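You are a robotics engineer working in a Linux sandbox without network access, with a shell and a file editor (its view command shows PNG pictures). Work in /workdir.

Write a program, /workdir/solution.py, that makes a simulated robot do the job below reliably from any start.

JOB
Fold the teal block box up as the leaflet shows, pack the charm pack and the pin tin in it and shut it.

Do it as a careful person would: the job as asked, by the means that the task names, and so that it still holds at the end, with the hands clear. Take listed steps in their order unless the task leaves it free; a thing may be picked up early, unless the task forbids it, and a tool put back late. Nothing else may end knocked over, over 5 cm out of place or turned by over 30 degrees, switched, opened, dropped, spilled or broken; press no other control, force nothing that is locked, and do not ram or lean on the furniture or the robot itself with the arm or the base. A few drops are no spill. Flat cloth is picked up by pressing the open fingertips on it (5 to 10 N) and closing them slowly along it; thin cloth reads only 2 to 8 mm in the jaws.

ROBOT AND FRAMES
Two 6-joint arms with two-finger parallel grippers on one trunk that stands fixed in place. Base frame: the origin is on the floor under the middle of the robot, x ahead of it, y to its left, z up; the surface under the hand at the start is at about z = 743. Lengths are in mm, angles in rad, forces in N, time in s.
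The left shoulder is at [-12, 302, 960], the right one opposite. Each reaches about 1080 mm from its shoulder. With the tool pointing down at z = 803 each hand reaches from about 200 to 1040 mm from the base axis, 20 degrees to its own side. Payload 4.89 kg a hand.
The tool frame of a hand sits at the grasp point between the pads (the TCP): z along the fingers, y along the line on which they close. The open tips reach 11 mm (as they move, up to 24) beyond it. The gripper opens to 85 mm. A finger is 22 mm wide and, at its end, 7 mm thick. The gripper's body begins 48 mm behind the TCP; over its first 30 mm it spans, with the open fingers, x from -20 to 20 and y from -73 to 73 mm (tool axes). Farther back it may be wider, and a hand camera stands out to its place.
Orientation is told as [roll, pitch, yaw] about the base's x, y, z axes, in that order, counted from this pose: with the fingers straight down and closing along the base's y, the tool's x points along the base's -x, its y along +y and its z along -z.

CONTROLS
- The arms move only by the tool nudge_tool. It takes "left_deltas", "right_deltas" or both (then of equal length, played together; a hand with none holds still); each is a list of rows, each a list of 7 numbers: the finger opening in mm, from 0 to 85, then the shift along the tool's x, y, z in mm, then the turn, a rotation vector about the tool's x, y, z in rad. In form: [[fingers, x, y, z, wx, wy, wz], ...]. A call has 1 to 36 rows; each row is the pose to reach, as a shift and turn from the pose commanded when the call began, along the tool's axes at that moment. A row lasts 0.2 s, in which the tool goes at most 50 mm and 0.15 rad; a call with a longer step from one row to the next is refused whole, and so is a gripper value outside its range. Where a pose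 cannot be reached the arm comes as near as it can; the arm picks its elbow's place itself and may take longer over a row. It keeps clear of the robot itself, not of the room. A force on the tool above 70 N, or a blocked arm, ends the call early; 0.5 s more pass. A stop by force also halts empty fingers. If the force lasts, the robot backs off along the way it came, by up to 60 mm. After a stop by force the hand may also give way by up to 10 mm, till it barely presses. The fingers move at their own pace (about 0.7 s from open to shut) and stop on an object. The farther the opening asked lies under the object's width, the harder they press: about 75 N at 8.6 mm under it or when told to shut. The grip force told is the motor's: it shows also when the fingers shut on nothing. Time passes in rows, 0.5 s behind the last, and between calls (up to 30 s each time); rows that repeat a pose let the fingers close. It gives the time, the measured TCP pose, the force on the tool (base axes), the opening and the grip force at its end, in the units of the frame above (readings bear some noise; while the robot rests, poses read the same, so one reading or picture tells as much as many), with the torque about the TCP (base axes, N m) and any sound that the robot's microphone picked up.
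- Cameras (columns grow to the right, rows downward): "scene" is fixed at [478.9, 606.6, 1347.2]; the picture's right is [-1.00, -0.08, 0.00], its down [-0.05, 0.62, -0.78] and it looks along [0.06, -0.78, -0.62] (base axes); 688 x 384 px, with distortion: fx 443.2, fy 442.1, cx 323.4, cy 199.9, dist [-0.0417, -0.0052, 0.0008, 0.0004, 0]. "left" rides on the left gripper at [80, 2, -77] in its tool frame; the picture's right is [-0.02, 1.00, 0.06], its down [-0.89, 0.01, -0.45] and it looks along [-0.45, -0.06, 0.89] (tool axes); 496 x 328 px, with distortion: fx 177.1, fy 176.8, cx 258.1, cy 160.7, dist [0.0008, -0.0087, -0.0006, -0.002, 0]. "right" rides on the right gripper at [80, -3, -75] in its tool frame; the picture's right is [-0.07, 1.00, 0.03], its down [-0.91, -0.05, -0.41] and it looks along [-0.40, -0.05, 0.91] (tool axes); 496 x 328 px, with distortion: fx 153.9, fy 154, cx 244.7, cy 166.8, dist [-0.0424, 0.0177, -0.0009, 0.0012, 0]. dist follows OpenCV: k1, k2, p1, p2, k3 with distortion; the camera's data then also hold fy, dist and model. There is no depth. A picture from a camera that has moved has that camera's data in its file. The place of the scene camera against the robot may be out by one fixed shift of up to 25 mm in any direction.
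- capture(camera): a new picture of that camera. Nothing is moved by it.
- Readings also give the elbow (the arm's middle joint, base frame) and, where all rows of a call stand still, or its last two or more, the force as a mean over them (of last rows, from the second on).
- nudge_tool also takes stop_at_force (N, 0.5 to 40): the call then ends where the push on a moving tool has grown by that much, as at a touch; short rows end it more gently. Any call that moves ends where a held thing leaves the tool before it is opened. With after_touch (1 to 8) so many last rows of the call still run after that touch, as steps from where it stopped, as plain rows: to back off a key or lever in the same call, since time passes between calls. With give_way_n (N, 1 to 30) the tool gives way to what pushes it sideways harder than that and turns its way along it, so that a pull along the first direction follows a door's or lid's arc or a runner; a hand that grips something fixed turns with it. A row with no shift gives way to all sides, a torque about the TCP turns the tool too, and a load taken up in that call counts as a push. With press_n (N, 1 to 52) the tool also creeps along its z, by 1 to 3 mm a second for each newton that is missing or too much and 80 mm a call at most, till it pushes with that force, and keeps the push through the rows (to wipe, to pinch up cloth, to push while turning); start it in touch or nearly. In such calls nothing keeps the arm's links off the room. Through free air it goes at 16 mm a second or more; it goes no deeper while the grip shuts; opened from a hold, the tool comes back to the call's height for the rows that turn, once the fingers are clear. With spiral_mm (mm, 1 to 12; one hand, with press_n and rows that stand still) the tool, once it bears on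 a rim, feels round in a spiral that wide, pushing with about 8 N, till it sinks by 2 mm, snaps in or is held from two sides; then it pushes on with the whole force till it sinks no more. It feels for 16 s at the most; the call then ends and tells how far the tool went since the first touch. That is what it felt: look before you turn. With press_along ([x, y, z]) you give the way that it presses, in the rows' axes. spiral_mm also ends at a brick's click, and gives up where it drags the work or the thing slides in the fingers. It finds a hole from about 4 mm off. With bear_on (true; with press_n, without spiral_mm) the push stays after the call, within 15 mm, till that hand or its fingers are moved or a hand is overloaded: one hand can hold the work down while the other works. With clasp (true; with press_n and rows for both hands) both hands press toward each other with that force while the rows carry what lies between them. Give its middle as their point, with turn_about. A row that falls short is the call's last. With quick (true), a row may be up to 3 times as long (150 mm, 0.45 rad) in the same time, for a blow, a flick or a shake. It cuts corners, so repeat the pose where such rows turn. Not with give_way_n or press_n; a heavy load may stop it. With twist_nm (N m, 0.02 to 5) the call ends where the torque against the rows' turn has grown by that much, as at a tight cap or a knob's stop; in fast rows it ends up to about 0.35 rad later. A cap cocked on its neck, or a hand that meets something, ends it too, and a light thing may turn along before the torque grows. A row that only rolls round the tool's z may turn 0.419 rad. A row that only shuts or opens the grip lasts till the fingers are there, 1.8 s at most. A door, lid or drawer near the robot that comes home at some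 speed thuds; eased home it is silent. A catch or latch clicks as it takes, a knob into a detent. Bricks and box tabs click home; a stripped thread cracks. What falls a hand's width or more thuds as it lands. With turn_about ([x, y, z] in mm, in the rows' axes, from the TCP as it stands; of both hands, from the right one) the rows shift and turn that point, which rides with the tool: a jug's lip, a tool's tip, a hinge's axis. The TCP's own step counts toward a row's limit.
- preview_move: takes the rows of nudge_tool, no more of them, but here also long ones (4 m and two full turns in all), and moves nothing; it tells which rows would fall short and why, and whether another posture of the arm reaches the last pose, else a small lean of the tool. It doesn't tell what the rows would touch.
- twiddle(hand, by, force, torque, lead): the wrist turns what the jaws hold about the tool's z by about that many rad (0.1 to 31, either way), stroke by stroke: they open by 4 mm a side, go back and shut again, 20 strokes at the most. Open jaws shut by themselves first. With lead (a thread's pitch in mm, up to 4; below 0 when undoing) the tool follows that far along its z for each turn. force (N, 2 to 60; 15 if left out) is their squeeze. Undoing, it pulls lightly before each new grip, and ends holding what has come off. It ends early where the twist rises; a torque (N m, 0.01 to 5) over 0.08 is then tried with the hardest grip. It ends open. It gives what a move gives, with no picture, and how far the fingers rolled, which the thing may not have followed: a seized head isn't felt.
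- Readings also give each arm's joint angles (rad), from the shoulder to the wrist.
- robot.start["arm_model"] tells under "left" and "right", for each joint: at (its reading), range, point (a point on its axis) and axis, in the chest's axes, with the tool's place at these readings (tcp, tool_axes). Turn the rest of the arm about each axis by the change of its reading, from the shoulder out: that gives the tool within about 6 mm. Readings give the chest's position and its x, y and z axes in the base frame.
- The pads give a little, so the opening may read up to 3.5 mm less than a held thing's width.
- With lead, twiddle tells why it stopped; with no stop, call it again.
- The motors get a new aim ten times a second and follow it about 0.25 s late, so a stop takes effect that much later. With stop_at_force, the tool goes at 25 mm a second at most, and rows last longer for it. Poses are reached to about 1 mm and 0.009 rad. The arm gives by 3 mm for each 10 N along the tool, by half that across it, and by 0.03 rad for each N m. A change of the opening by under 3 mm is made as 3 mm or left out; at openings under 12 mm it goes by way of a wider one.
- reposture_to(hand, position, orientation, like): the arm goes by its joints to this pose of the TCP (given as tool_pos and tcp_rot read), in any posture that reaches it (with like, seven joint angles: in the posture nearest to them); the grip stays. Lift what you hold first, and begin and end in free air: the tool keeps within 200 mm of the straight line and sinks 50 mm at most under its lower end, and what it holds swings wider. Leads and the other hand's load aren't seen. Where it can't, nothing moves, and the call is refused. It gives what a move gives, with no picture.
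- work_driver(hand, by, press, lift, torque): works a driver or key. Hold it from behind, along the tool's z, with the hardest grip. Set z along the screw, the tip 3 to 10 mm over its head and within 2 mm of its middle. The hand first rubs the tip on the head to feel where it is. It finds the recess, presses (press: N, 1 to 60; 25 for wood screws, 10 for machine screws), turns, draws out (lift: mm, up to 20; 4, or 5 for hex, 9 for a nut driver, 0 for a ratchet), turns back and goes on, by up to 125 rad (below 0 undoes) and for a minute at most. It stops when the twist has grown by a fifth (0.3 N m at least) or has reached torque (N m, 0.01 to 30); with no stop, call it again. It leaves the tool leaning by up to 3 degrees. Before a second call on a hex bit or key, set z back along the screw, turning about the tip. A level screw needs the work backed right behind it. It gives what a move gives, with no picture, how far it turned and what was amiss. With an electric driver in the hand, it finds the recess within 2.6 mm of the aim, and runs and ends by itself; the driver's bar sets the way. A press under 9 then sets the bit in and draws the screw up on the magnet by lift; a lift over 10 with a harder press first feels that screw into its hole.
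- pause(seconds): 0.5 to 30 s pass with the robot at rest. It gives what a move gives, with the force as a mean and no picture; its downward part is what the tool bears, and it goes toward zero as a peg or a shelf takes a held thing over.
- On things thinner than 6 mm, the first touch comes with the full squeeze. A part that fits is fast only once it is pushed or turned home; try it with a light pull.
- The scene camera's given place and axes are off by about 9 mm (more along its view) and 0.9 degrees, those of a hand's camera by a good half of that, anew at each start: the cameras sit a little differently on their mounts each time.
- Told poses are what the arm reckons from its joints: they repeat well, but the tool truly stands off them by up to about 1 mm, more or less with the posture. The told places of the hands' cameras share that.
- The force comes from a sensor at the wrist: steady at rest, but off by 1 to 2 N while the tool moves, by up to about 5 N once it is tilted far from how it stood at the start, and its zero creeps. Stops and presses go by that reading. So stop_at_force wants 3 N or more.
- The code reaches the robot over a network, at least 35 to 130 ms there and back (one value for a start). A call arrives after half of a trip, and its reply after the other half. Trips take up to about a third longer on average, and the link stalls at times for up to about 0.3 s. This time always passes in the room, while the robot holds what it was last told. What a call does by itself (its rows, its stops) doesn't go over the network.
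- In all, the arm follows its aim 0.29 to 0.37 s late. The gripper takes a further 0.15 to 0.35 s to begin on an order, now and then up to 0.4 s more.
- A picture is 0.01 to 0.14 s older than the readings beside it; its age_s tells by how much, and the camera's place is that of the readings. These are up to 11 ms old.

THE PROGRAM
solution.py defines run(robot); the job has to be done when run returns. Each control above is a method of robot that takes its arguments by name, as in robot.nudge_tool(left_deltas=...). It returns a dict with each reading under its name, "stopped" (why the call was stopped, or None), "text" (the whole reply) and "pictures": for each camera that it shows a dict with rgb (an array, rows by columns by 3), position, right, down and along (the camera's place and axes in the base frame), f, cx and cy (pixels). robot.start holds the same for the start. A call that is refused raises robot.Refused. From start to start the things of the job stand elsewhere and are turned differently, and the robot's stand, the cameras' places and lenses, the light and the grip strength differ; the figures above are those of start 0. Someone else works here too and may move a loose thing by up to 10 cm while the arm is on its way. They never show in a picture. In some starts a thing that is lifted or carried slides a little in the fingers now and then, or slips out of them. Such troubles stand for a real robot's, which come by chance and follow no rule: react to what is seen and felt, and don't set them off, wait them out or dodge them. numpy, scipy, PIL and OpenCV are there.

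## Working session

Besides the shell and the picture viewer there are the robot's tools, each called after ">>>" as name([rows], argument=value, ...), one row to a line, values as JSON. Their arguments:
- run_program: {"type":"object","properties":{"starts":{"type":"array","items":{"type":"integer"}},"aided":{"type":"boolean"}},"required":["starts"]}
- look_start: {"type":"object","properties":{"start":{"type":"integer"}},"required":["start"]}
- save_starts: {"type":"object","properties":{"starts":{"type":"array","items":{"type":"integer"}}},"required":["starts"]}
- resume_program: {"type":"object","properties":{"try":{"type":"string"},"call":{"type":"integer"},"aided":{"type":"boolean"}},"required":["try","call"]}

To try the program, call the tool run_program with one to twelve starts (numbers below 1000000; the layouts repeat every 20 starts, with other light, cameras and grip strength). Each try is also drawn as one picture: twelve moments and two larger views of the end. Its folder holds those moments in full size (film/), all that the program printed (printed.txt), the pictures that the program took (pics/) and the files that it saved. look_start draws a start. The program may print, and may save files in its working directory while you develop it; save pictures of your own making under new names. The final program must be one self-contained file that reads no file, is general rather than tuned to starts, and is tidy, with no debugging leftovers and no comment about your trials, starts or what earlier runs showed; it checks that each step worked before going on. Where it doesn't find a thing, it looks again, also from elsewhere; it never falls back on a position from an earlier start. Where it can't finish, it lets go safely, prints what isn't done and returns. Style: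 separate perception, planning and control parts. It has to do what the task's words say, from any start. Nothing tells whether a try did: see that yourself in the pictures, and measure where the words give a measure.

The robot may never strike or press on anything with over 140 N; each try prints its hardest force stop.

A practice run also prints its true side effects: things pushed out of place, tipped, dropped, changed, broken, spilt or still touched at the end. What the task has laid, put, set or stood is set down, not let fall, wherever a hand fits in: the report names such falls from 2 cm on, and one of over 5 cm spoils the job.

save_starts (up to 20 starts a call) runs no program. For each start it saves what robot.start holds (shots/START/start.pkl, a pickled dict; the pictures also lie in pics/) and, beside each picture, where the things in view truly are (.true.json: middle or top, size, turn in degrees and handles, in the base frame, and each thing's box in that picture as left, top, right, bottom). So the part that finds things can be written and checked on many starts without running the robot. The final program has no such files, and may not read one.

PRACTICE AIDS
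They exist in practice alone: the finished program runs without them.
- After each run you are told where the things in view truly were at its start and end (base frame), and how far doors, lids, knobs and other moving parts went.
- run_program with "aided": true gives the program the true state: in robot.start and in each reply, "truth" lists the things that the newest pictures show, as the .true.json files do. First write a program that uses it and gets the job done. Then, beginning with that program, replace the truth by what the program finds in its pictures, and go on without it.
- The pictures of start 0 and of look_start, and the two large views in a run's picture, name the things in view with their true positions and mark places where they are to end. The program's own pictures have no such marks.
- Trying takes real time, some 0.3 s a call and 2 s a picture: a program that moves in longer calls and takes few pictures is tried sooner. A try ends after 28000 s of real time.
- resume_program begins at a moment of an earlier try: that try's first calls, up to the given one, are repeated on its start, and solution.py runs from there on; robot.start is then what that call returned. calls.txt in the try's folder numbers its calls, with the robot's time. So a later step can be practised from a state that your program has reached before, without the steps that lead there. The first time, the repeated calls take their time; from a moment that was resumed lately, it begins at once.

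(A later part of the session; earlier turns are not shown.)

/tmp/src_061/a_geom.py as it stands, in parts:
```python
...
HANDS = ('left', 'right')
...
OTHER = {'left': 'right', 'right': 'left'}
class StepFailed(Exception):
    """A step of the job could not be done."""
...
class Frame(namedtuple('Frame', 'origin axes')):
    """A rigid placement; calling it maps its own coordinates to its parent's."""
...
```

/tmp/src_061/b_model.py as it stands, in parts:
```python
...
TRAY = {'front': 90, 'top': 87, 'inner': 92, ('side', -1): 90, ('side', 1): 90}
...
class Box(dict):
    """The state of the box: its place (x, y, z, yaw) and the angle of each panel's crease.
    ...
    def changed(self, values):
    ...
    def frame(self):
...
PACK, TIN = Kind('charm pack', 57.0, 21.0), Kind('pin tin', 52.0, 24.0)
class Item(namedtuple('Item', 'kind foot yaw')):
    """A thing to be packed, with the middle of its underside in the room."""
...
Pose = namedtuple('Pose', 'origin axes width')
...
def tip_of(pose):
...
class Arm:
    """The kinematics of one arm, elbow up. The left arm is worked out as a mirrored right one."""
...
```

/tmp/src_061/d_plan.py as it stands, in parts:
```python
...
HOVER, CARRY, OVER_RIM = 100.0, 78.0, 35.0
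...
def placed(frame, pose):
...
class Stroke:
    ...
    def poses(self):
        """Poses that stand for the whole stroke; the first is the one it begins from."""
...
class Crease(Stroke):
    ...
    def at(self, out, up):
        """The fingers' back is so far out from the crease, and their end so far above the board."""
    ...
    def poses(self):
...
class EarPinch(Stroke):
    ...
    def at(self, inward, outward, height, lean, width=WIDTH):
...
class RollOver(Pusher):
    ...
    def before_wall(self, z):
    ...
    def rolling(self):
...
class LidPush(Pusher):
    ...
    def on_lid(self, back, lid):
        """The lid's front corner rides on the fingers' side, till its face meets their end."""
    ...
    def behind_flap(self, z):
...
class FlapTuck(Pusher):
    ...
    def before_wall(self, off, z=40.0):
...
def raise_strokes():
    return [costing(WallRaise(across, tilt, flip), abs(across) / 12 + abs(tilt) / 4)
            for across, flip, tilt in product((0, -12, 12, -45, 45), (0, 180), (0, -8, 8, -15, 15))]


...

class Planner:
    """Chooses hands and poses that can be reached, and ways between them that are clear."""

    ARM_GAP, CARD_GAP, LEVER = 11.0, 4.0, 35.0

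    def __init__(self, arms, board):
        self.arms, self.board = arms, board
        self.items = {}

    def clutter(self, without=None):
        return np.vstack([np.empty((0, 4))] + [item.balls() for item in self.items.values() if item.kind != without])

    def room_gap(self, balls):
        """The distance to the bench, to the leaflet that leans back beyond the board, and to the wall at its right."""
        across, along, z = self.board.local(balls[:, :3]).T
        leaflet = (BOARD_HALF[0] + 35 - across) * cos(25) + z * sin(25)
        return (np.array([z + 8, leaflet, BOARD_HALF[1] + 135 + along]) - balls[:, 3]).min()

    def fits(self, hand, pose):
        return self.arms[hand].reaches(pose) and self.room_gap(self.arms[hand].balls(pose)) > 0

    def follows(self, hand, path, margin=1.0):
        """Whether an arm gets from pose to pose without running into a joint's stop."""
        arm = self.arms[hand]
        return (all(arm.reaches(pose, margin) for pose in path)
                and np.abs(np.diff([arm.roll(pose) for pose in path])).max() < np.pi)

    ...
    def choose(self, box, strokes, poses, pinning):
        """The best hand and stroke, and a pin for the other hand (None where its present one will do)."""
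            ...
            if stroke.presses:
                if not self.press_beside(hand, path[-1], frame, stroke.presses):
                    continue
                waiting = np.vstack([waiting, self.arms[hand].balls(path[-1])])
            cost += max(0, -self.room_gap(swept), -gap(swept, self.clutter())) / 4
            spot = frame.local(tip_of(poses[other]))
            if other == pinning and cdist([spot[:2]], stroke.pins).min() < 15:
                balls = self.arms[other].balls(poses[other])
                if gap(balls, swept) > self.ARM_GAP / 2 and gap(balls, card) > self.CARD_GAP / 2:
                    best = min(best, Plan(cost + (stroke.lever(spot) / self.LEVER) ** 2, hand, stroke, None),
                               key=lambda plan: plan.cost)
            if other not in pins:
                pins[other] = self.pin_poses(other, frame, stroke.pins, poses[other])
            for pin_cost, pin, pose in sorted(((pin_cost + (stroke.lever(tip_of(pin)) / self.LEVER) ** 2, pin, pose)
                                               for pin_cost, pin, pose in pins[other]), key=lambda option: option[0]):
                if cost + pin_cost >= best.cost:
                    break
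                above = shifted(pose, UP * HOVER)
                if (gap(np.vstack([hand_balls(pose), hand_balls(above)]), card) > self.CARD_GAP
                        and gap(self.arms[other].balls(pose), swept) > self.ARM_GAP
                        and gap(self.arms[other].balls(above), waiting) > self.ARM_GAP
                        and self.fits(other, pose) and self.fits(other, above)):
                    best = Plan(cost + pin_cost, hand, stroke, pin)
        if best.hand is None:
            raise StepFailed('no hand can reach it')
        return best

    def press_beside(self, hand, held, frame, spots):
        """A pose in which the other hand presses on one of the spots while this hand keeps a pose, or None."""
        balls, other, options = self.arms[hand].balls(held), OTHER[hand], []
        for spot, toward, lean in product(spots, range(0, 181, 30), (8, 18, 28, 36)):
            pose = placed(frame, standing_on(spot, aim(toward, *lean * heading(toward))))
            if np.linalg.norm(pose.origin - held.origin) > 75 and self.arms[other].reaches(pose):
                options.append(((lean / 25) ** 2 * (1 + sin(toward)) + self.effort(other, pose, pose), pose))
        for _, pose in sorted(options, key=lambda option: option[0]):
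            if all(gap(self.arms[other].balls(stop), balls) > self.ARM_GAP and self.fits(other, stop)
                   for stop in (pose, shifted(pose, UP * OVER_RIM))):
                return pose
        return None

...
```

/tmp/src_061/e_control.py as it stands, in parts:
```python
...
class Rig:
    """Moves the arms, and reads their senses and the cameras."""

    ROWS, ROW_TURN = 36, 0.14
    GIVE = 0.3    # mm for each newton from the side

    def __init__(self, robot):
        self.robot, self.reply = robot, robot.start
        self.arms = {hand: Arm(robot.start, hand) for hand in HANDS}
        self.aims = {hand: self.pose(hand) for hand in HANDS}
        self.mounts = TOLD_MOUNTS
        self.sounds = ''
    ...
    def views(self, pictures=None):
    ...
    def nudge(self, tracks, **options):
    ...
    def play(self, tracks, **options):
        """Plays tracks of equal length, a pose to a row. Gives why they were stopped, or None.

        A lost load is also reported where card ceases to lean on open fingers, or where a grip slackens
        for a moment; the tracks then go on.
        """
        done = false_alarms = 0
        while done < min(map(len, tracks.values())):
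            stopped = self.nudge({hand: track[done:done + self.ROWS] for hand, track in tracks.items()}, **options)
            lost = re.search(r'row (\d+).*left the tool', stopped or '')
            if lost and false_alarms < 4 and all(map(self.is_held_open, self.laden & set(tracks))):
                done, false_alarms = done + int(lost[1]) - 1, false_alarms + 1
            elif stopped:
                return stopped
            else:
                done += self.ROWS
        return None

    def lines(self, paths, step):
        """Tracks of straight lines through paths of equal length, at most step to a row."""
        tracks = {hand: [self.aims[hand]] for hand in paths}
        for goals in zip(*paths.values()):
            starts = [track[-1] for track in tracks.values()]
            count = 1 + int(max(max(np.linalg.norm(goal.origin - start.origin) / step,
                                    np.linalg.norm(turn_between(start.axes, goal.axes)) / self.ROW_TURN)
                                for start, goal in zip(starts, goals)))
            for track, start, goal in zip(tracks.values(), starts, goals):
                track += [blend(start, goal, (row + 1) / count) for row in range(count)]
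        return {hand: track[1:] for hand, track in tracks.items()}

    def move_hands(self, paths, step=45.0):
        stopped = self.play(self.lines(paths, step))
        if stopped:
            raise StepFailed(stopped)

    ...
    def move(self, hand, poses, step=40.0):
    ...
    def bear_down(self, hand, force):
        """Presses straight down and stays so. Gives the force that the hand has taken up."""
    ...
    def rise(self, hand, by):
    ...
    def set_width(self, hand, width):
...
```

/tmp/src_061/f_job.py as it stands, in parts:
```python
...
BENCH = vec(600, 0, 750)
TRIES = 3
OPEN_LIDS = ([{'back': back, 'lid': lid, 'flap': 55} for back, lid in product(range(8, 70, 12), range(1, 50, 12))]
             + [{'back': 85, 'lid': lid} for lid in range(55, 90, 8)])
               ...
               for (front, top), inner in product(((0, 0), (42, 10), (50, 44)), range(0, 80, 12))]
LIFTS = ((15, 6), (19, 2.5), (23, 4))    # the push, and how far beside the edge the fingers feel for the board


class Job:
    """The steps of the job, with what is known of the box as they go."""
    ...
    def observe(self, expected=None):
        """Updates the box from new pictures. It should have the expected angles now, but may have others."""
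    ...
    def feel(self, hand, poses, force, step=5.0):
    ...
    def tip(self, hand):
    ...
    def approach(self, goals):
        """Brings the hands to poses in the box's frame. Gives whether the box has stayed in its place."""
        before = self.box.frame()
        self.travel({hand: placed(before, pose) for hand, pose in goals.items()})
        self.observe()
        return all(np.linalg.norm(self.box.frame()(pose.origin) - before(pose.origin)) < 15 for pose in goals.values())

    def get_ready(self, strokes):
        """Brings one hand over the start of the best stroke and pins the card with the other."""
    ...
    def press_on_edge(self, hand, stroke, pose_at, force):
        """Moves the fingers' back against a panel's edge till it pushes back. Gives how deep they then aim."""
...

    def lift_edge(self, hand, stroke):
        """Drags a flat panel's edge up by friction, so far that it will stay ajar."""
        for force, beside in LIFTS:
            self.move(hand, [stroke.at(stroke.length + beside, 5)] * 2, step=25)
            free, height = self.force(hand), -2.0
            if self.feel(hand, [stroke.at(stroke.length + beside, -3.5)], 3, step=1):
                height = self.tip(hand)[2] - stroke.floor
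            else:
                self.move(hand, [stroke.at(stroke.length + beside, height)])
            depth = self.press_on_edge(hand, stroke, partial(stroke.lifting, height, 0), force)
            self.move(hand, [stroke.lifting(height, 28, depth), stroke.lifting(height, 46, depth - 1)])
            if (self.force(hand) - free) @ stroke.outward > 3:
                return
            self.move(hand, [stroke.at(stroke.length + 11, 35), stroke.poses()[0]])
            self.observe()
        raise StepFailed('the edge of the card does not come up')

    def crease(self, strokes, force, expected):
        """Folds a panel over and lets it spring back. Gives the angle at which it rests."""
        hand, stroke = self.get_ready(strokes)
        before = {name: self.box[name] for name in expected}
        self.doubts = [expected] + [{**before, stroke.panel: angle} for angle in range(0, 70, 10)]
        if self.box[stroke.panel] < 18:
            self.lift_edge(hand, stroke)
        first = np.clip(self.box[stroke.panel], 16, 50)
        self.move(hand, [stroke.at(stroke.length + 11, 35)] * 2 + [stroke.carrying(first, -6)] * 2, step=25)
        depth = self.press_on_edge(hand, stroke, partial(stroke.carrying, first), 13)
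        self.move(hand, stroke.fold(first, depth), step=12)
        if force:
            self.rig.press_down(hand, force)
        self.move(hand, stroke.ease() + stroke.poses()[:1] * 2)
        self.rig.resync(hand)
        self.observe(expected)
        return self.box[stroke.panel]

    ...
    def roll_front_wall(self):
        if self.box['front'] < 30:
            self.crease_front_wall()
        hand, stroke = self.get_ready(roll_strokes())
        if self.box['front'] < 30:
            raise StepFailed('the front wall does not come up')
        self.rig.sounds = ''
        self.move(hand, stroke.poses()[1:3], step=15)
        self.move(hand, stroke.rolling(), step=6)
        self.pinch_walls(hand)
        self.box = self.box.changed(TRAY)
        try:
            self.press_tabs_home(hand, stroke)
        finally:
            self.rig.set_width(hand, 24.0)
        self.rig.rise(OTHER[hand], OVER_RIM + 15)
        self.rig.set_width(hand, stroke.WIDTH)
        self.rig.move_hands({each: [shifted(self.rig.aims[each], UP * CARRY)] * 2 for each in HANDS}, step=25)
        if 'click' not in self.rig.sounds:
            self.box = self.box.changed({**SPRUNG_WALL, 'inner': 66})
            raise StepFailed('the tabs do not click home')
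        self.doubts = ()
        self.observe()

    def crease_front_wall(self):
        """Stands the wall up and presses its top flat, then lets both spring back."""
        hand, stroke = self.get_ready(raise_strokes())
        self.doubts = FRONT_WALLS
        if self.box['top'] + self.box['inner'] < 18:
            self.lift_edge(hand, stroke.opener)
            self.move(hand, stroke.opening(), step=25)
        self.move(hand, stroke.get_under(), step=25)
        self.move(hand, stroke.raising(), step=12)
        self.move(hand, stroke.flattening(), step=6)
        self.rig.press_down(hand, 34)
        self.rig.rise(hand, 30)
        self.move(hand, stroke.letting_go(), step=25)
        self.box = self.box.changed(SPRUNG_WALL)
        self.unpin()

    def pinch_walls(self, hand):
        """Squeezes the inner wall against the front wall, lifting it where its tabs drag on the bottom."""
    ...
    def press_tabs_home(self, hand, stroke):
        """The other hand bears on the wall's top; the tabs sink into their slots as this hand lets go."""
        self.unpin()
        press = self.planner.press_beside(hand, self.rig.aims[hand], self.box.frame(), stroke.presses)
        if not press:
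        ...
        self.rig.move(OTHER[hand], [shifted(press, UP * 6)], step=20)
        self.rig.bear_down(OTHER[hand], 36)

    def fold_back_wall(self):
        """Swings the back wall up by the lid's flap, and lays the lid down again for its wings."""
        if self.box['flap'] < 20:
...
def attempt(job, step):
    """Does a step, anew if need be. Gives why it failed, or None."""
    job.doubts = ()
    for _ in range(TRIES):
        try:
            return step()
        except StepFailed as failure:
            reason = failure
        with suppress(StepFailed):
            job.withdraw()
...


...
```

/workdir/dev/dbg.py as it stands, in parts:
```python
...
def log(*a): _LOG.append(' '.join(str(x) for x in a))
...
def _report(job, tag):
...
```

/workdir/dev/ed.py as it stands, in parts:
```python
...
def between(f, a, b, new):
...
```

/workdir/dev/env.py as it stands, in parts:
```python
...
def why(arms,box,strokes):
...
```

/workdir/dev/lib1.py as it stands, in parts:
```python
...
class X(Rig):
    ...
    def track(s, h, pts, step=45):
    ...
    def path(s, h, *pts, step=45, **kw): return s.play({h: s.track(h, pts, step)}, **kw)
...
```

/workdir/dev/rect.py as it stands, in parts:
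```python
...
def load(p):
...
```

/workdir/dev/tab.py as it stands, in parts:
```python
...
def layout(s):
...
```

```bash
cd /workdir && sed -n '/^class WallRaise/,/^class RollOver/p' src/d_plan.py | head -48; grep -n "PINS\b.*=" src/d_plan.py; cat dev/t3.py; cat > dev/t11.py <<'E'
exec(open('/workdir/dev/env.py').read())
def state(run,step):
    d=pickle.load(open(glob.glob(f'/workdir/runs/{run}*')[0]+'/states.pkl','rb')); st=d['states'][step]
    arms={h:Arm(d['start'],h) for h in HANDS}; pl=Planner(arms,Frame(*st['board']))
    for n,f,y in st['items']: k=PACK if n==PACK.name else TIN; pl.items[k]=Item(k,f,y)
    return arms,pl,Box(st['box']),{h:Pose(*p) for h,p in st['aims'].items()},st['pinning']
if __name__=='__main__':
  for run in ('060_start307','061_start307'):
    arms,pl,box,aims,pin=state(run,7); print(box.frame().origin,box['yaw'],pl.board.origin,pl.board.axes[:,0])
    try: p=pl.choose(box,raise_strokes(),aims,pin); print(p.cost,p.hand,p.stroke.across,p.stroke.tilt,p.stroke.flip,p.pin and tip_of(p.pin))
    except StepFailed as e: print(e)
    print([(s.across,s.tilt,s.flip,h) for s in raise_strokes() for h in HANDS if pl.follows(h,[placed(box.frame(),q) for q in s.poses()])])
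  why(arms,box,raise_strokes()[:1]+raise_strokes()[5:6])
E
python3 dev/t11.py
```

```text
class WallRaise(Pusher):
    """Shut fingers get under the inner wall, stand the front wall up and press its top flat."""

    LEAN = -25.0
    ARC = ((6, 94), (9.5, 60), (22, 61), (42, 61), (62, 62), (82, 65), (94, 68.5), (101, 66.7))
    pins = BOTTOM_PINS
    shapes = [{'front': 75, 'top': 50, 'inner': 50}]

    def __init__(self, across, tilt, flip):
        super().__init__(across, tilt, flip)
        self.opener = Crease('inner', INNER_V - INNER_EDGE + CARD * (abs(across) > 20), 0, across, flip, tilt)

    def lever(self, pin):
        return self.opener.lever(pin)

    def opening(self):
        path = [self.opener.lifting(0, angle, 5) for angle in (58, 72, 72)]
        return path + [self.opener.at(self.opener.length + 11, 45)]

    def get_under(self):
        return [self.edge_at((INNER_EDGE - 10, z), -12) for z in (45, 7)]

    def raising(self):
        """The fingers push close to the wall's top, or else the inner crease would take all of the bend."""
        return [self.edge_at(vec(FRONT_V, CARD / 2) + radius * heading(180 - angle), self.LEAN)
                for angle, radius in self.ARC]

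    def flattening(self):
        return [self.edge_at((-71, z), lean) for z, lean in ((62, self.LEAN), (55, -10), (48, 0), (48, 0))]

    def letting_go(self):
        return [self.edge_at(point, -12) for point in ((-150, 73), (-175, HOVER))]

    def poses(self):
        return (self.opener.poses()[:2] + self.get_under() + self.raising()[::3] + self.flattening()[-1:]
                + self.letting_go()[-1:])


class RollOver(Pusher):
58:BOTTOM_PINS = list(product([0], (15, -15, 34, -34, 48, -48))) + list(product((-30, 30), (0, -35, 35)))
59:LID_PINS = list(product([0], (200, 175, 230, 265))) + list(product((-30, 30), (215, 250)))
72:        self.pins = LID_PINS if PANELS[panel].parent == 'lid' else BOTTOM_PINS
exec(open('/workdir/dev/env.py').read())
for s in [int(a) for a in sys.argv[1:]] or range(20):
    d,arms,box,P=setup(s); T,o,B=layout(s)
    for k in (PACK,TIN): P.items[k]=Item(k,vec(T[k.name]['centre'][:2],box['z']),T[k.name]['yaw'] or 0)
    poses={h:read_pose(d,h) for h in HANDS}; pinning=None; out=[]; rows=0; tmax=0
    def travel(goals):
        mv=P.routes(poses,goals,box); poses.update(goals); return sum(len(list(m.values())[0]) for m in mv)
    try:
        for roll in (-1.5,1.5): out.append('%d'%travel(P.lookouts(box.frame()((0,70,0)),roll)))
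    except StepFailed as e: out.append('FAIL(%s)'%str(e)[:8])
    ops=[(lambda su=su:crease_strokes(('side',su),53.7,170,(0,-22,22,-42,42,-65,65)),{('side',su):88,('ear',su,1):-39,('ear',su,-1):-39}) for su in(-1,1)]
    ops+=[(lambda su=su,sv=sv:ear_strokes(('ear',su,sv),box),{('ear',su,sv):90}) for sv in(1,-1) for su in(-1,1)]
    ops+=[(raise_strokes,SPRUNG_WALL),(roll_strokes,{'front':90,'top':88,'inner':92,('side',1):89,('side',-1):89})]
    ops+=[(lambda:crease_strokes('flap',44,70,(0,-35,35)),{'flap':35}),(swing_strokes,{})]
    ops+=[(lambda su=su:crease_strokes(('wing',su),45,185,(255,215)),{('wing',su):92}) for su in(-1,1)]+[(lambda:crease_strokes('flap',44,100,(0,-35,35)),{'flap':55})]
    for strokes,after in ops:
        t0=time.time()
        try:
            pl=P.choose(box,strokes(),poses,pinning); fr=box.frame(); goals={pl.hand:placed(fr,pl.stroke.poses()[0])}
            if pl.pin is not None:
                if pinning: poses[pinning]=shifted(poses[pinning],UP*HOVER)
                goals[OTHER[pl.hand]]=shifted(placed(fr,pl.pin),UP*HOVER)
            n=travel(goals); rows+=n
            if pl.pin is not None: pinning=OTHER[pl.hand]; poses[pinning]=placed(fr,pl.pin)
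            out.append('%s%s%.0f/%d'%(pl.hand[0].upper(),'*' if pl.pin is not None else '',pl.stroke.cost,n)+('(%d)'%pl.stroke.lever(fr.local(tip_of(poses[pinning]))) if pl.stroke.lever(fr.local(tip_of(poses[pinning])))>20 else ''))
            if pl.stroke.presses:
                w=poses[pl.hand]=placed(fr,pl.stroke.poses()[-1])._replace(width=4); poses[pinning]=shifted(poses[pinning],UP*HOVER); box=box.changed(TRAY)
                p=P.press_beside(pl.hand,w,fr,pl.stroke.presses); n=travel({pinning:shifted(p,UP*OVER_RIM)}); poses[pinning]=shifted(p,UP*113); poses[pl.hand]=shifted(w,UP*78)._replace(width=24)
                gs=[gap(arms[pinning].balls(shifted(p,UP*a)),arms[pl.hand].balls(shifted(w,UP*b)._replace(width=24))) for a,b in ((0,0),(44,0),(44,42),(44,84))]; pinning=None
                out.append('{%d %d %d p%s %s n%d g%s}'%(pl.stroke.across,pl.stroke.tilt,pl.stroke.flip,fr.local(tip_of(p))[:1].round(),(-p.axes[:,2]@fr.axes).round(1)[:2],n,np.round(gs)))
        except StepFailed as e: out.append('FAIL(%s)'%str(e)[:8])
        box=box.changed(after); tmax=max(tmax,time.time()-t0)
    poses={h:P.park(h) for h in HANDS}; t0=time.time()
    try:
        for k in sorted((PACK,TIN),key=lambda k:-P.choose_fetch(box,P.items[k],poses).cost):
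            f=P.choose_fetch(box,P.items[k],poses); g=P.holding(P.items[k].foot,f.yaw,f.lean,k.size); travel({f.hand:shifted(g,UP*CARRY),OTHER[f.hand]:f.aside}); pl=placed(box.frame(),P.place_for(box,k,f.hand,f.lean,poses)[1]); travel({f.hand:shifted(pl,UP*CARRY)}); tp=tip_of(pl); P.items[k]=Item(k,vec(tp[:2]-6*pl.axes[:2,2],box['z']+3),box['yaw'])
            out.append('| %s %s lean%.0f c%.1f %s'%(k.name[:3],f.hand[0],f.lean,f.cost,box.frame().local(tp)[:2].round()))
    except StepFailed as e: out.append('FAIL(%s)'%str(e)[:8])
    try:
        h,b,f=P.choose_pushers(box); travel({h:placed(box.frame(),b.poses()[0]),OTHER[h]:placed(box.frame(),f.poses()[0])}); out.append('| %s %d %d %d'%(h[0],b.across,b.tilt,f.tilt))
    except StepFailed as e: out.append('FAIL(%s)'%str(e)[:8])
    print(s,' '.join(out),'%.1fs %.1fs'%(tmax,time.time()-t0))
[698.6 214.6 742.9] 55.1751181905665 [696.7 221.1 742.9] [0.8 0.6 0. ]
11.386196376120914 right -45 -15 180 [-30.    0.    6.3]
[(-45, -15, 180, 'right')]
[704.2 221.6 742.9] 56.62035737146174 [696.7 221.  742.9] [0.8 0.6 0. ]
no hand can reach it
[]
   l 0.0 -- q3 0.00..1.31 q4 1.03..2.11 q5 1.57..1.73 q6 [1.94, 1.94, -2.8, -2.8, -2.84, -2.82, -2.8, -2.71, -2.79]
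   r 0.0 -- q3 0.00..0.00 q4 1.20..1.51 q5 1.20..1.57 q6 [2.59, 2.58, -2.19, -2.19, -2.25, -2.21, -2.17, -2.01, -2.16]
   l 0.0 -- q3 0.00..1.31 q4 1.03..2.11 q5 1.57..1.73 q6 [-1.2, -1.2, -2.8, -2.8, -2.84, -2.82, -2.8, -2.71, -2.79]
   r 0.0 -- q3 0.00..0.00 q4 1.20..1.51 q5 1.20..1.57 q6 [-0.55, -0.56, -2.19, -2.19, -2.25, -2.21, -2.17, -2.01, -2.16]
```

```bash
cd /workdir && cat > dev/t12.py <<'E'
__name__='x'; exec(open('/workdir/dev/t11.py').read())
R={}
for s in list(range(20))+list(range(100,120)):
    T,o,B=layout(s); R.setdefault(s%20,{})[s]=(*np.int32(T['teal block box']['centre'][:2]),int(T['teal block box']['yaw']%360))
for D in sorted(glob.glob('/workdir/runs/0[56]*')):
    try: a,p,b,_,_=state(D.split('/')[-1],1)
    except Exception: continue
    s=int(D.split('start')[-1]); R[s%20][s]=(int(b['x']),int(b['y']),int(b['yaw']%360))
for k in (3,7,8,10,13,16,9): print(k,{s:tuple(map(int,v)) for s,v in R[k].items()})
E
python3 dev/t12.py; sed -n 36,112p src/d_plan.py
```

```text
3 {3: (669, 243, 38), 103: (669, 243, 38), 203: (669, 243, 38), 303: (669, 242, 38)}
7 {7: (703, 215, 55), 107: (703, 215, 55), 207: (702, 215, 55), 307: (702, 214, 55)}
8 {8: (665, 201, 195), 108: (666, 201, 195), 308: (666, 201, 195)}
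10 {10: (730, 186, 37), 110: (730, 186, 37), 210: (730, 185, 37), 310: (730, 185, 37)}
13 {13: (735, 121, 32), 113: (735, 121, 32), 213: (734, 121, 31), 313: (735, 121, 31)}
16 {16: (720, 154, 53), 116: (721, 154, 53), 316: (720, 154, 52)}
9 {9: (453, -29, 19), 109: (453, -28, 19), 209: (453, -28, 18), 309: (453, -28, 18)}
def standing_on(point, axes):
    """Shut fingers whose end is over a point, with its lowest corner at that height."""
    return at_tip(point + UP * tip_extent(axes, UP), axes)


class Stroke:
    """What the planner needs to know of a stroke."""

    cost = 0.0
    pins = ()      # where the other hand may pin the card, best first
    presses = ()   # where the other hand may press, if it has to while this one stays at the end of the stroke
    shapes = ()    # crease angles that the box goes through

    def lever(self, pin):
        """How far the line of the stroke's hardest push passes from a pin."""
        return 0.0

    def poses(self):
        """Poses that stand for the whole stroke; the first is the one it begins from."""
        raise NotImplementedError


BOTTOM_PINS = list(product([0], (15, -15, 34, -34, 48, -48))) + list(product((-30, 30), (0, -35, 35)))
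LID_PINS = list(product([0], (200, 175, 230, 265))) + list(product((-30, 30), (215, 250)))


class Crease(Stroke):
    """Shut fingers lift a flat panel's edge by friction, then get under it and fold it over."""

    def __init__(self, panel, length, angle, along, flip, lean):
        self.panel, self.length, self.angle = panel, length, angle
        self.outward = PANELS[panel].outward
        self.sideways = np.abs(np.cross(UP, self.outward))
        self.hinge = PANELS[panel].hinge * (1, 1, 0) + self.sideways * along
        self.axes = aim(90 * self.sideways[1] + flip, *(lean * self.sideways[:2]))
        self.floor = tip_extent(self.axes, UP)
        self.pins = LID_PINS if PANELS[panel].parent == 'lid' else BOTTOM_PINS
        self.shapes = [{panel: 0.6 * angle}, {panel: min(angle, 172)}]

    def at(self, out, up):
        """The fingers' back is so far out from the crease, and their end so far above the board."""
        return at_tip(self.hinge + self.outward * (out + TIP_THICKNESS) + UP * (self.floor + up), self.axes)

    def on_face(self, angle, radius):
        return self.at(radius * cos(angle) + CARD / 2 * sin(angle),
                       radius * sin(angle) + CARD / 2 * (1 - cos(angle)))

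    def lever(self, pin):
        return abs((pin - self.hinge) @ self.sideways)

    def lifting(self, height, angle, depth):
        """The very end of the fingers aims so deep into the panel's edge."""
        radius = self.length - depth
        return self.at(radius * cos(angle), radius * sin(angle) + height - 0.7)

    def carrying(self, angle, depth):
        """The thick part of the fingers aims so deep into the panel's edge."""
        return self.at(self.length * cos(angle) + FINGER_THICKNESS - TIP_THICKNESS - depth,
                       max(3, self.length * sin(angle) - 13))

    def fold(self, first, depth):
        """The edge rides on the fingers' back till the panel's face meets their end."""
        path = [self.carrying(angle, depth) for angle in np.linspace(first, 56, 4)[1:]]
        return path + [self.on_face(angle, self.length - 9) for angle in np.arange(self.angle, 70, -10)[::-1]]

    def ease(self):
        path = [self.on_face(angle, self.length - 13) for angle in np.arange(self.angle, 60, -12)]
        return path + [self.at(self.length - 10, 35)]

    def poses(self):
        return [self.at(self.length + 5, HOVER), self.at(self.length + 10, 0),
                self.on_face(self.angle, self.length - 9)]


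class EarPinch(Stroke):
    """One open finger sweeps an ear round; the fingers then pinch it against its side wall."""
```

```bash
cd /workdir && grep -n "class StepFailed" -A3 src/*.py; grep -n "ARM_GAP\|\.reaches(" src/d_plan.py | wc -l; python3 - <<'E'
import sys,re; sys.path.insert(0,'dev'); from ed import *
p='/workdir/src/d_plan.py'; s=open(p).read()
s=s.replace('self.ARM_GAP','self.arm_gap').replace('raise StepFailed(','raise NoPlan(')
s=s.replace('self.arms[hand].reaches(pose','self.reaches(hand, pose').replace('self.arms[other].reaches(pose','self.reaches(other, pose').replace('arm.reaches(pose','self.reaches(hand, pose')
open(p,'w').write(s)
sub('d_plan.py','''class Planner:
''','''class NoPlan(StepFailed):
    """The planner finds no way to do something within its margins."""


class Planner:
''')
sub('d_plan.py','''        self.items = {}

''','''        self.items = {}
        self.caution = 1.0    # the share that is kept of the margins to the joints' stops and between the arms

    @property
    def arm_gap(self):
        return self.ARM_GAP * self.caution

    def reaches(self, hand, pose, margin=1.0):
        return self.arms[hand].reaches(pose, margin * self.caution)

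''')
sub('d_plan.py','(0, 180), (0, -8, 8, -15, 15))]','(0, 180), (0, -8, 8, -15, 15, -21, 21, -27, 27))]')
sub('f_job.py','''    job.doubts = ()
    for _ in range(TRIES):
        try:
            return step()
        except StepFailed as failure:
            reason = failure
''','''    job.doubts, job.planner.caution = (), 1.0
    for _ in range(ATTEMPTS):
        try:
            return step()
        except StepFailed as failure:
            reason = failure
        if isinstance(reason, NoPlan):
            job.planner.caution *= 0.6
''')
sub('f_job.py','TRIES = 3\n','ATTEMPTS, TRIES = 5, 3    # at a whole step, and at getting a hand to a thing\n')
between('e_control.py','        done = false_alarms = 0','    def lines(','''        false_alarms = 0
        while all(tracks.values()):
            stopped = self.nudge({hand: track[:self.ROWS] for hand, track in tracks.items()}, **options)
            lost = re.search(r'row (\\d+).*left the tool', stopped or '')
            if lost and false_alarms < 4 and all(map(self.is_held_open, self.laden & set(tracks))):
                tracks = self.lines({hand: track[int(lost[1]) - 1:] for hand, track in tracks.items()}, self.ROW_STEP)
                false_alarms += 1
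            elif stopped:
                return stopped
            else:
                tracks = {hand: track[self.ROWS:] for hand, track in tracks.items()}
        return None

''')
sub('e_control.py','ROWS, ROW_TURN = 36, 0.14','ROWS, ROW_STEP, ROW_TURN = 36, 45.0, 0.14')
sub('e_control.py','def move_hands(self, paths, step=45.0)','def move_hands(self, paths, step=ROW_STEP)')
sub('f_job.py','''        self.move(hand, stroke.rolling(), step=6)
        self.pinch_walls(hand)
        self.box = self.box.changed(TRAY)
        try:
            self.press_tabs_home(hand, stroke)
        finally:
            self.rig.set_width(hand, 24.0)
        self.rig.rise(OTHER[hand], OVER_RIM + 15)
        self.rig.set_width(hand, stroke.WIDTH)
''','''        try:
            self.move(hand, stroke.rolling(), step=6)
            self.pinch_walls(hand)
            self.box = self.box.changed(TRAY)
            self.press_tabs_home(hand, stroke)
        finally:
            self.rig.set_width(hand, stroke.WIDTH)
''')
sub('f_job.py','''        self.rig.bear_down(OTHER[hand], 36)
''','''        self.rig.bear_down(OTHER[hand], 36)
        self.rig.set_width(hand, 24.0)
        self.rig.rise(OTHER[hand], OVER_RIM + 15)
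''')
E
sed -n '/def play/,/def move_hands/p' src/e_control.py | tail -22; grep -n "def holds" -A5 src/b_model.py;  bash dev/lg.sh 061_start315 14 14 | grep -v match | head -32 | cut -c1-130; bash dev/lg.sh 061_start315 1 1 | grep -v match | head -52 | cut -c1-100;  bash dev/lg.sh 061_start307 1 1 | grep -v match | head -48 | cut -c1-100
```

```text
src/a_geom.py:27:class StepFailed(Exception):
src/a_geom.py-28-    """A step of the job could not be done."""
src/a_geom.py-29-
src/a_geom.py-30-
14
            if lost and false_alarms < 4 and all(map(self.is_held_open, self.laden & set(tracks))):
                tracks = self.lines({hand: track[int(lost[1]) - 1:] for hand, track in tracks.items()}, self.ROW_STEP)
                false_alarms += 1
            elif stopped:
                return stopped
            else:
                tracks = {hand: track[self.ROWS:] for hand, track in tracks.items()}
        return None

    def lines(self, paths, step):
        """Tracks of straight lines through paths of equal length, at most step to a row."""
        tracks = {hand: [self.aims[hand]] for hand in paths}
        for goals in zip(*paths.values()):
            starts = [track[-1] for track in tracks.values()]
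            count = 1 + int(max(max(np.linalg.norm(goal.origin - start.origin) / step,
                                    np.linalg.norm(turn_between(start.axes, goal.axes)) / self.ROW_TURN)
                                for start, goal in zip(starts, goals)))
            for track, start, goal in zip(tracks.values(), starts, goals):
                track += [blend(start, goal, (row + 1) / count) for row in range(count)]
        return {hand: track[1:] for hand, track in tracks.items()}

    def move_hands(self, paths, step=ROW_STEP):
101:    def holds(self, point):
102-        return bool(np.abs(self.frame().local(point)[:2]).max() < SIDE_U)
103-
104-    def placements(self):
105-        """For each panel, the frame that takes it from the flat blank to the room."""
106-        frames = {None: self.frame().then(folding('back', -self['back'] * self['on_lid']))}
STEP 14 shut the box call 373
 374 l23 [0 357 136] F [0 -2 1] r23 [0 -108 100]
 OBS 377 err [-0.5 2.2 -0.1] 1.2 wt 87/93 iw 92/86 lf 56/51 llw 104/97 rbe 93/88
 378 r5 [1 -97 39]
 379 l6 [0 341 10] F [0 -2 0]
 380 l28 [0 14 121] F [0 -2 1] bw=6 l=2
 381 r5 [0 -150 125] w42.3/42 g0
 382 l6 [0 -6 91] F [0 -2 0]
 OBS 385 err [-0.9 0.1 -0.1] 0.9 wt 87/93 iw 92/86 bw -14/6 l -11/2 lfe 86/90 rbe 91/88 rfe 84/90
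FAILED the lid has not come over
 386 l2 [-1 -3 110] F [0 -2 0]
 387 r2 [1 -147 135] w42.3/42 g0
 OBS 390 err [-1.1 0.3 -0.1] 1.6 wt 87/93 iw 92/86 rbe 92/88 rfe 84/90
 391 l14 [1 357 135] F [0 -2 0] r14 [0 -108 100] lf=67
 OBS 394 err [-0.2 1.4 -0.1] 0.7 wt 87/93 iw 92/86 llw 102/97 rbe 92/88
 395 r5 [0 -98 40]
 396 l6 [1 341 9] F [0 -2 1]
 397 l28 [0 15 121] wt=93 bw=90 l=48 lbe=90 rbe=90
 398 r5 [0 -150 125] w41.5/42 g0
 399 l6 [0 -6 91] F [0 -1 2] l=67
 OBS 402 err [-1. 0.3 -0.1] 0.2 wt 87/93 iw 92/86 llw 104/97 rlw 100/97
 403 r4 [0 -71 122] w41.5/42 g0
 404 r4 [1 -71 101] w41.5/42 g0
 405 l8 [0 109 43]
 406 l3 [0 98 43]
 407 r11 [0 -47 89] F [-1 -4 2] w43.2/42 g3 bw=88 l=74 lf=114
 408 r9 [0 -58 68] w42.0/42 g1 l=83 lf=94
 409 r4 [0 -73 64] F [-1 1 2] w72.5/72 g1 lf=92
 410 r9 [0 -72 36] lag5.1 F [-3 -2 12] w72.8/72 g4 l=95 lf=85
 411 l3 [0 129 118]
 412 r4 [0 -72 130] w72.5/72 g0
 413 l15 [-43 160 155]
STEP 1 fold up the left side call 16
 17 l18 [30 0 108] r18 [-146 1 100]
 OBS 20 err [0.2 0.5 -0.1] -0.1
 21 l5 [31 0 11] F [2 0 1]
 22 l4 [30 0 8] F [-8 0 42]
 23 l4 [30 0 7] F [-2 -1 43]
 24 r5 [-148 0 5]
 25 r9 [-149 0 -3]
 26 r1 [-148 0 -1]
 27 r3 [-144 0 -2] F [-10 -2 0]
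 28 r1 [-144 0 -2] lag6.1 F [-15 -2 2]
 29 r2 [-124 0 34]
 30 r3 [-146 1 100]
 OBS 33 err [0.1 0.6 -0.1] -0.2
 34 r5 [-144 0 5] F [-1 0 2]
 35 r9 [-144 0 -3] F [-2 -1 3]
 36 r1 [-144 1 -3] F [-2 0 0]
 37 r2 [-144 1 -3] F [-15 0 4]
 38 r1 [-144 1 -3] lag6.7 F [-19 0 4]
 39 r2 [-123 0 33]
 40 r3 [-146 0 100]
 OBS 43 err [0.3 0.5 -0.1] -0.1
 44 r5 [-145 0 5]
 45 r9 [-146 1 -4] F [-2 -1 1] FELT
 46 r2 [-146 1 -4] lag6.6 F [-18 0 4]
 47 r1 [-144 0 -4] lag7.3 F [-22 0 4]
 48 r1 [-144 0 -4] lag8.2 F [-23 0 4]
 49 r2 [-121 0 31]
 50 r3 [-146 -1 100]
 OBS 53 err [0.3 0.2 -0.1] 0.0
FAILED the edge of the card does not come up
 54 l4 [23 -1 93] lag17.3
 55 r2 [-148 0 111]
 OBS 58 err [0.2 0.5 -0.1] -0.1
 59 l2 [30 0 109] r2 [-147 0 100]
 OBS 62 err [0.1 0.5 -0.1] -0.1
 63 l5 [30 0 12] F [2 0 1]
 64 l4 [30 0 8] F [-8 0 42]
 65 l4 [30 0 7] F [-2 -1 43]
 66 r5 [-149 0 5]
 67 r9 [-148 -1 -3]
 68 r1 [-148 -1 -2]
 69 r3 [-140 -1 -2] F [-3 0 1]
 70 r1 [-140 -1 -3] F [-11 -1 3]
 71 r1 [-140 -1 -3] lag6.1 F [-15 -4 4]
 72 r2 [-125 0 30] F [-10 -2 2] ls=39
 73 r6 [-152 -1 2] ls=14
 74 r3 [-144 0 2]
 75 r1 [-143 0 2] F [-10 -2 2]
 76 r1 [-143 0 3] F [-12 -1 2]
 77 r16 [-45 0 17] F [-4 -1 12] ls=159 lbe=-69 lfe=-69
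 78 r4 [-44 0 14] F [-9 -8 38] ls=162 lbe=-79 lfe=-79
STEP 1 fold up the left side call 16
 17 l13 [30 0 108] F [2 -2 0] r13 [-146 0 100]
 OBS 20 err [0.4 0.7 -0.1] 0.1
 21 l5 [30 0 12] F [2 -2 0]
 22 l4 [30 0 8] F [-5 6 40]
 23 l4 [30 0 8] F [-2 1 44]
 24 r5 [-146 0 5]
 25 r9 [-146 0 0] FELT
 26 r2 [-140 1 0] F [-6 0 4]
 27 r1 [-140 0 0] F [-12 1 3]
 28 r1 [-139 0 0] F [-14 2 3]
 29 r2 [-135 -1 7] lag29.8 ls=11 the force on the tool passed its limit at 70 N (the readings
FAILED stopped in the force on the tool passed its limit at 70 N (the readings are from after the st
 30 l4 [32 0 108] F [2 -2 0]
 31 r4 [-136 0 110]
 OBS 34 err [0.4 0.7 -0.1] 0.1
 35 l2 [30 0 108] F [2 -2 0] r2 [-148 1 101]
 OBS 38 err [0.6 0.8 -0.1] 0.0
 39 l5 [30 -1 11] F [2 -2 1]
 40 l4 [30 -1 8] F [-5 6 39]
 41 l4 [30 -1 8] F [0 -1 43]
 42 r5 [-149 1 6]
 43 r9 [-149 0 0] FELT
 44 r3 [-144 0 0] lag5.4 F [-19 0 5]
 45 r2 [-123 1 37] ls=19
 46 r3 [-146 0 99]
 OBS 49 err [0.8 0.4 -0.1] 0.1
 50 r5 [-146 0 4] F [-10 0 4] ls=10
 51 r9 [-146 0 0] ls=6 FELT
 52 r2 [-145 0 0] lag6.2 F [-22 -1 6]
 53 r2 [-124 0 37] ls=19
 54 r3 [-146 0 100]
 OBS 57 err [0.8 0.4 -0.1] 0.0
 58 r5 [-145 0 5]
 59 r9 [-146 0 3] lag6.6 F [-3 -1 0] ls=16 FELT
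 60 r2 [-144 -1 4] lag5.5 F [-21 0 6]
 61 r1 [-144 -1 3] lag6.4 F [-28 -1 8]
 62 r2 [-122 0 39] ls=20
 63 r3 [-146 0 100]
 OBS 66 err [0.9 0.5 -0.1] -0.0
FAILED the edge of the card does not come up
 67 l4 [21 0 89] lag21.1 F [2 -2 0]
 68 r2 [-148 2 112]
 OBS 71 err [0.7 0.6 -0.1] 0.0
 72 l2 [30 0 108] F [2 -2 0] r2 [-146 0 100]
 OBS 75 err [0.6 0.8 -0.1] 0.0
 76 l5 [30 0 11] F [2 -2 1]
 77 l4 [30 -1 7] F [-4 4 42]
```

```bash
cd /workdir && for d in runs/06[01]*; do echo -n "${d#runs/} "; bash dev/lg.sh ${d#runs/} 8 13 | grep -oE " (bw|l)=-?[0-9]+" | tr -d '\n'; python3 - "$d" <<'E'
import pickle,sys
d=pickle.load(open(sys.argv[1]+'/states.pkl','rb'))
if 14 in d['states']:
    c=d['states'][14]['call']; T=[t for k,t in sorted(d['true'].items()) if k>c][0]; b=d['states'][14]['box']
    print(' |',[T.get('teal block box '+n,{}).get('now') for n in ('back wall','lid','lid flap')],'%.1f %.1f'%(b['back'],b['lid']))
else: print()
E
done; bash dev/lg.sh 061_start315 8 8 | tail -16 | cut -c1-120; sed -n '/^class LidSwing/,/^class /p' src/d_plan.py
```

```text
060_start300  bw=88 l=14 bw=0 l=-0 bw=3 | [None, 1.1, 52.5] 3.0 0.0
060_start301  bw=89 l=12 bw=0 l=-0 bw=3 | [None, 0.6, 52.1] 4.7 0.0
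060_start302  bw=90 l=10 l=-1 bw=4 bw=6 | [None, -0.9, 54.0] 5.2 0.0
060_start303  bw=90 l=9 l=-1 bw=4 bw=7
060_start304  l=2 bw=90 l=10 bw=2 l=-1 bw=5 bw=7 | [None, -0.9, 54.6] 6.0 0.0
060_start305  bw=90 l=10 bw=3 l=-1 bw=6 bw=7 | [None, -0.9, 52.2] 6.9 0.0
060_start306  l=2 bw=90 l=8 bw=3 l=-1 bw=5 bw=7 | [None, -0.9, 52.2] 7.1 0.0
060_start307  bw=90 l=10 bw=1 l=-1 bw=4 bw=6 | [None, -0.9, 51.6] 6.3 0.0
060_start308 
060_start312  l=2 bw=91 l=10 bw=2 l=-1 bw=5 bw=7 | [None, -0.9, 53.8] 6.3 0.0
060_start316  bw=90 bw=3 bw=5 | [None, 0.2, 51.5] 5.5 0.0
060_start318  l=2 bw=90 l=10 bw=2 l=-1 bw=5 bw=7 | [None, -0.9, 53.2] 5.9 0.0
061_start303  bw=90 l=8 bw=3 l=-1 bw=6 bw=8 bw=9 | [None, -0.8, 51.6] 14.0 0.0
061_start305  bw=90 l=10 bw=2 l=-1 bw=5 bw=7 | [None, -0.9, 53.5] 6.7 0.0
061_start307 
061_start308  bw=90 l=10 bw=2 l=-1 bw=4 bw=6 | [7.0, -0.9, 53.0] 6.7 0.0
061_start309  bw=90 l=10 bw=2 l=-1 bw=5 bw=7 | [None, -0.9, 51.6] 8.0 0.0
061_start310  bw=91 l=10 bw=2 l=-1 bw=4 bw=7 | [None, -0.9, 51.7] 6.1 0.0
061_start311  bw=90 l=11 bw=2 l=-1 bw=5 bw=7 | [None, -0.9, 51.7] 6.7 0.0
061_start313  bw=90 l=10 bw=3 l=-1 bw=6 bw=8 | [None, -0.9, 52.2] 7.4 0.0
061_start314  bw=90 l=9 bw=3 l=-1 bw=5 bw=7 | [None, -0.9, 53.2] 6.5 0.0
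061_start315  bw=89 l=12 l=-0 bw=1 | [None, 0.1, 51.3] 3.1 0.0
061_start317  bw=90 l=10 bw=2 l=-1 bw=4 bw=6
061_start319  l=2 bw=90 l=9 l=-1 bw=5 | [None, -0.9, 51.4] 5.3 0.0
 236 l9 [0 344 101] F [0 -3 1] w58.3/58 g0 r9 [0 -35 106]
 match 0.86 cpu 0.4
 OBS 239 err [-0.2 -0.1 -0.1] -0.2 wt 87/93 iw 92/86 lfe 86/90
 240 r5 [0 -35 9]
 241 r4 [0 -35 4] lag5.4 F [-8 -7 38]
 242 r4 [0 -35 4] F [-3 -3 44]
 243 l5 [0 321 25] F [0 -3 0] w58.3/58 g0
 244 l1 [0 319 21] w2.9/0 g71 lf=50
 245 l4 [0 319 21] F [1 0 2] w2.9/0 g70
 246 l21 [-1 46 239] F [6 1 4] w3.2/0 g70 bw=89 l=12 lf=14 lbe=90 rbe=90
 247 l21 [0 320 22] F [4 2 7] w2.9/0 g70 l=-0 lf=51 lbe=88 rbe=88
 248 l1 [0 323 27] F [0 -3 1] w58.3/58 g0 lf=28
 249 l6 [0 345 131] F [0 -3 0] w58.3/58 g0 bw=1
 match 0.85 cpu 0.4
 OBS 252 err [-1.1 0.5 -0.1] -0.3 wt 87/93 iw 92/86 lfe 85/90 rbe 92/88
END err [-1.1 0.5 -0.1] -0.3 wt 87/93 iw 92/86 lfe 85/90 rbe 92/88
class LidSwing(Stroke):
    """The fingers pinch the lid's flap and swing lid and back wall up about the back crease."""

    WIDTH, DEPTH, MOST_LEAN, ANGLE = 58.0, 25.0, 25.0, 98.0
    pins = BOTTOM_PINS
    shapes = [{'back': 90, 'lid': 12}]

    def __init__(self, across, flip, tilt, first_lean):
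        self.across, self.flip, self.tilt, self.first_lean = across, flip, tilt, first_lean

    def at(self, angle, off=0.0):
        lean = max(self.first_lean - angle, -self.MOST_LEAN)
        radius = FLAP_V - BACK_V - 0.7
        crease = vec(self.across, BACK_V + radius * cos(angle), CARD / 2 + radius * sin(angle))
        return at_tip(crease + (self.DEPTH + off) * vec(0, sin(lean), cos(lean)), aim(self.flip, self.tilt, lean))

    def astride(self, off):
        return self.at(0, off)._replace(width=self.WIDTH)

    def swing(self):
        return [self.at(angle) for angle in np.linspace(0, self.ANGLE, 13)]

    def poses(self):
        return [shifted(self.astride(35), UP * 50), self.astride(35)] + self.swing()[::4]


class Pusher(Stroke):
```

```bash
cd /workdir && cat dev/build.py | head -30; python3 - <<'E'
import sys,re; sys.path.insert(0,'dev'); from ed import *
sub('f_job.py','''LIFTS = ((15, 6), (19, 2.5), (23, 4))    # the push, and how far beside the edge the fingers feel for the board
''','''# The push on an edge, how far beside it the fingers feel for the board, and their height where there is none.
LIFTS = ((15, 6, -2), (19, 2.5, 0.3), (23, 4, -0.7))
''')
between('f_job.py','    def lift_edge(','            depth = self.press_on_edge(hand, stroke, partial(stroke.lifting','''    def lift_edge(self, hand, stroke, ajar):
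        """Drags a flat panel's edge up by friction, so far that it will stay ajar by this angle."""
        for force, beside, height in LIFTS:
            self.move(hand, [stroke.at(stroke.length + beside, 5)] * 2, step=25)
            free = self.force(hand)
            self.feel(hand, [stroke.at(stroke.length + beside, -3.5)], 3, step=1)
            if self.tip(hand)[2] - stroke.floor > -2:
                height = self.tip(hand)[2] - stroke.floor
            self.move(hand, [stroke.at(stroke.length + beside, height)])
''')
sub('f_job.py','''            self.observe()
        raise StepFailed('the edge''','''            self.observe()
            if self.box[stroke.panel] > ajar:
                return
        raise StepFailed('the edge''')
sub('f_job.py','self.lift_edge(hand, stroke)\n','self.lift_edge(hand, stroke, 13)\n')
sub('f_job.py','self.lift_edge(hand, stroke.opener)','self.lift_edge(hand, stroke.opener, 18)')
E
grep -h -E "^ +[0-9]+ t[0-9]+ [lr]9 " runs/06[01]*/log.txt | python3 -c "
import sys,re,collections
C=collections.Counter()
for l in sys.stdin:
    m=re.search(r'\[([^\]]*)\]',l); z=float(m[1].split()[2])
    if z<5 and l.count('lag')==1 and ' w' not in l.split('F')[-1][:25]: C[(round(z*2)/2,'FELT' in l)]+=1
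print(sorted(C.items()))"
```

```text
"""build.py [final] [last=N] [from=runs_folder:step] [extra=file] [nocp]"""
import sys, glob, pickle, base64
o=dict(a.split('=') if '=' in a else (a,1) for a in sys.argv[1:])
s=''.join(open(f).read() for f in sorted(glob.glob('/workdir/src/*.py')))
if 'final' not in o:
    res=None
    if 'from' in o:
        t,k=o['from'].split(':'); t=glob.glob(f'/workdir/runs/{t}*')[0]; st=pickle.load(open(t+'/states.pkl','rb'))['states'][int(k)]
        if 'call' in o: st['call']=int(o['call']); st['sync']=1
        res=base64.b64encode(pickle.dumps(st)); print('resume',t.split('/')[-1],'call',st['call'])
    s+=open('/workdir/dev/dbg.py').read()+f"RESUME={res!r}\nLAST={o.get('last',99)}\nCHECKPOINTS={'nocp' not in o}\n"
    if 'extra' in o: s+=open('/workdir/dev/'+o['extra']).read()
compile(s,'solution.py','exec'); open('/workdir/solution.py','w').write(s)
[((-4.5, False), 1), ((-4.0, False), 3), ((-3.5, False), 7), ((-3.5, True), 2), ((-3.0, False), 4), ((-2.5, False), 5), ((-2.5, True), 1), ((-2.0, False), 1), ((-1.5, False), 2), ((-1.0, False), 1), ((-0.5, True), 8), ((0.0, True), 73), ((0.5, True), 22), ((1.0, True), 9), ((1.5, True), 3), ((2.0, True), 4), ((2.5, True), 6), ((3.0, True), 4)]
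```

```bash
cd /workdir && cat > dev/x1.py <<'E'
def _blo(self, rear, push, fore, tuck):
    self.move(fore, [tuck.before_wall(12), tuck.before_wall(1)], step=20)
    self.move(rear, [push.behind_flap(45), push.behind_flap(14)], step=25)
    for a in ((8,0),(11,0),(15,0),(20,1),(25,2),(30,3),(35,5),(45,10)):
        self.move(rear, [push.on_lid(*a)], step=18); self.rig.views(); _report(self,'  at'); log(self.force(fore), self.rig.robot.T['teal block box'].get('tilt'))
    raise SystemExit
Job.bring_lid_over=_blo
_run=run
def run(robot):
    try: _run(robot)
    except SystemExit: pass
E
python3 dev/build.py from=061_start315:14 extra=x1.py
```

```text
resume 061_start315 call 373
```

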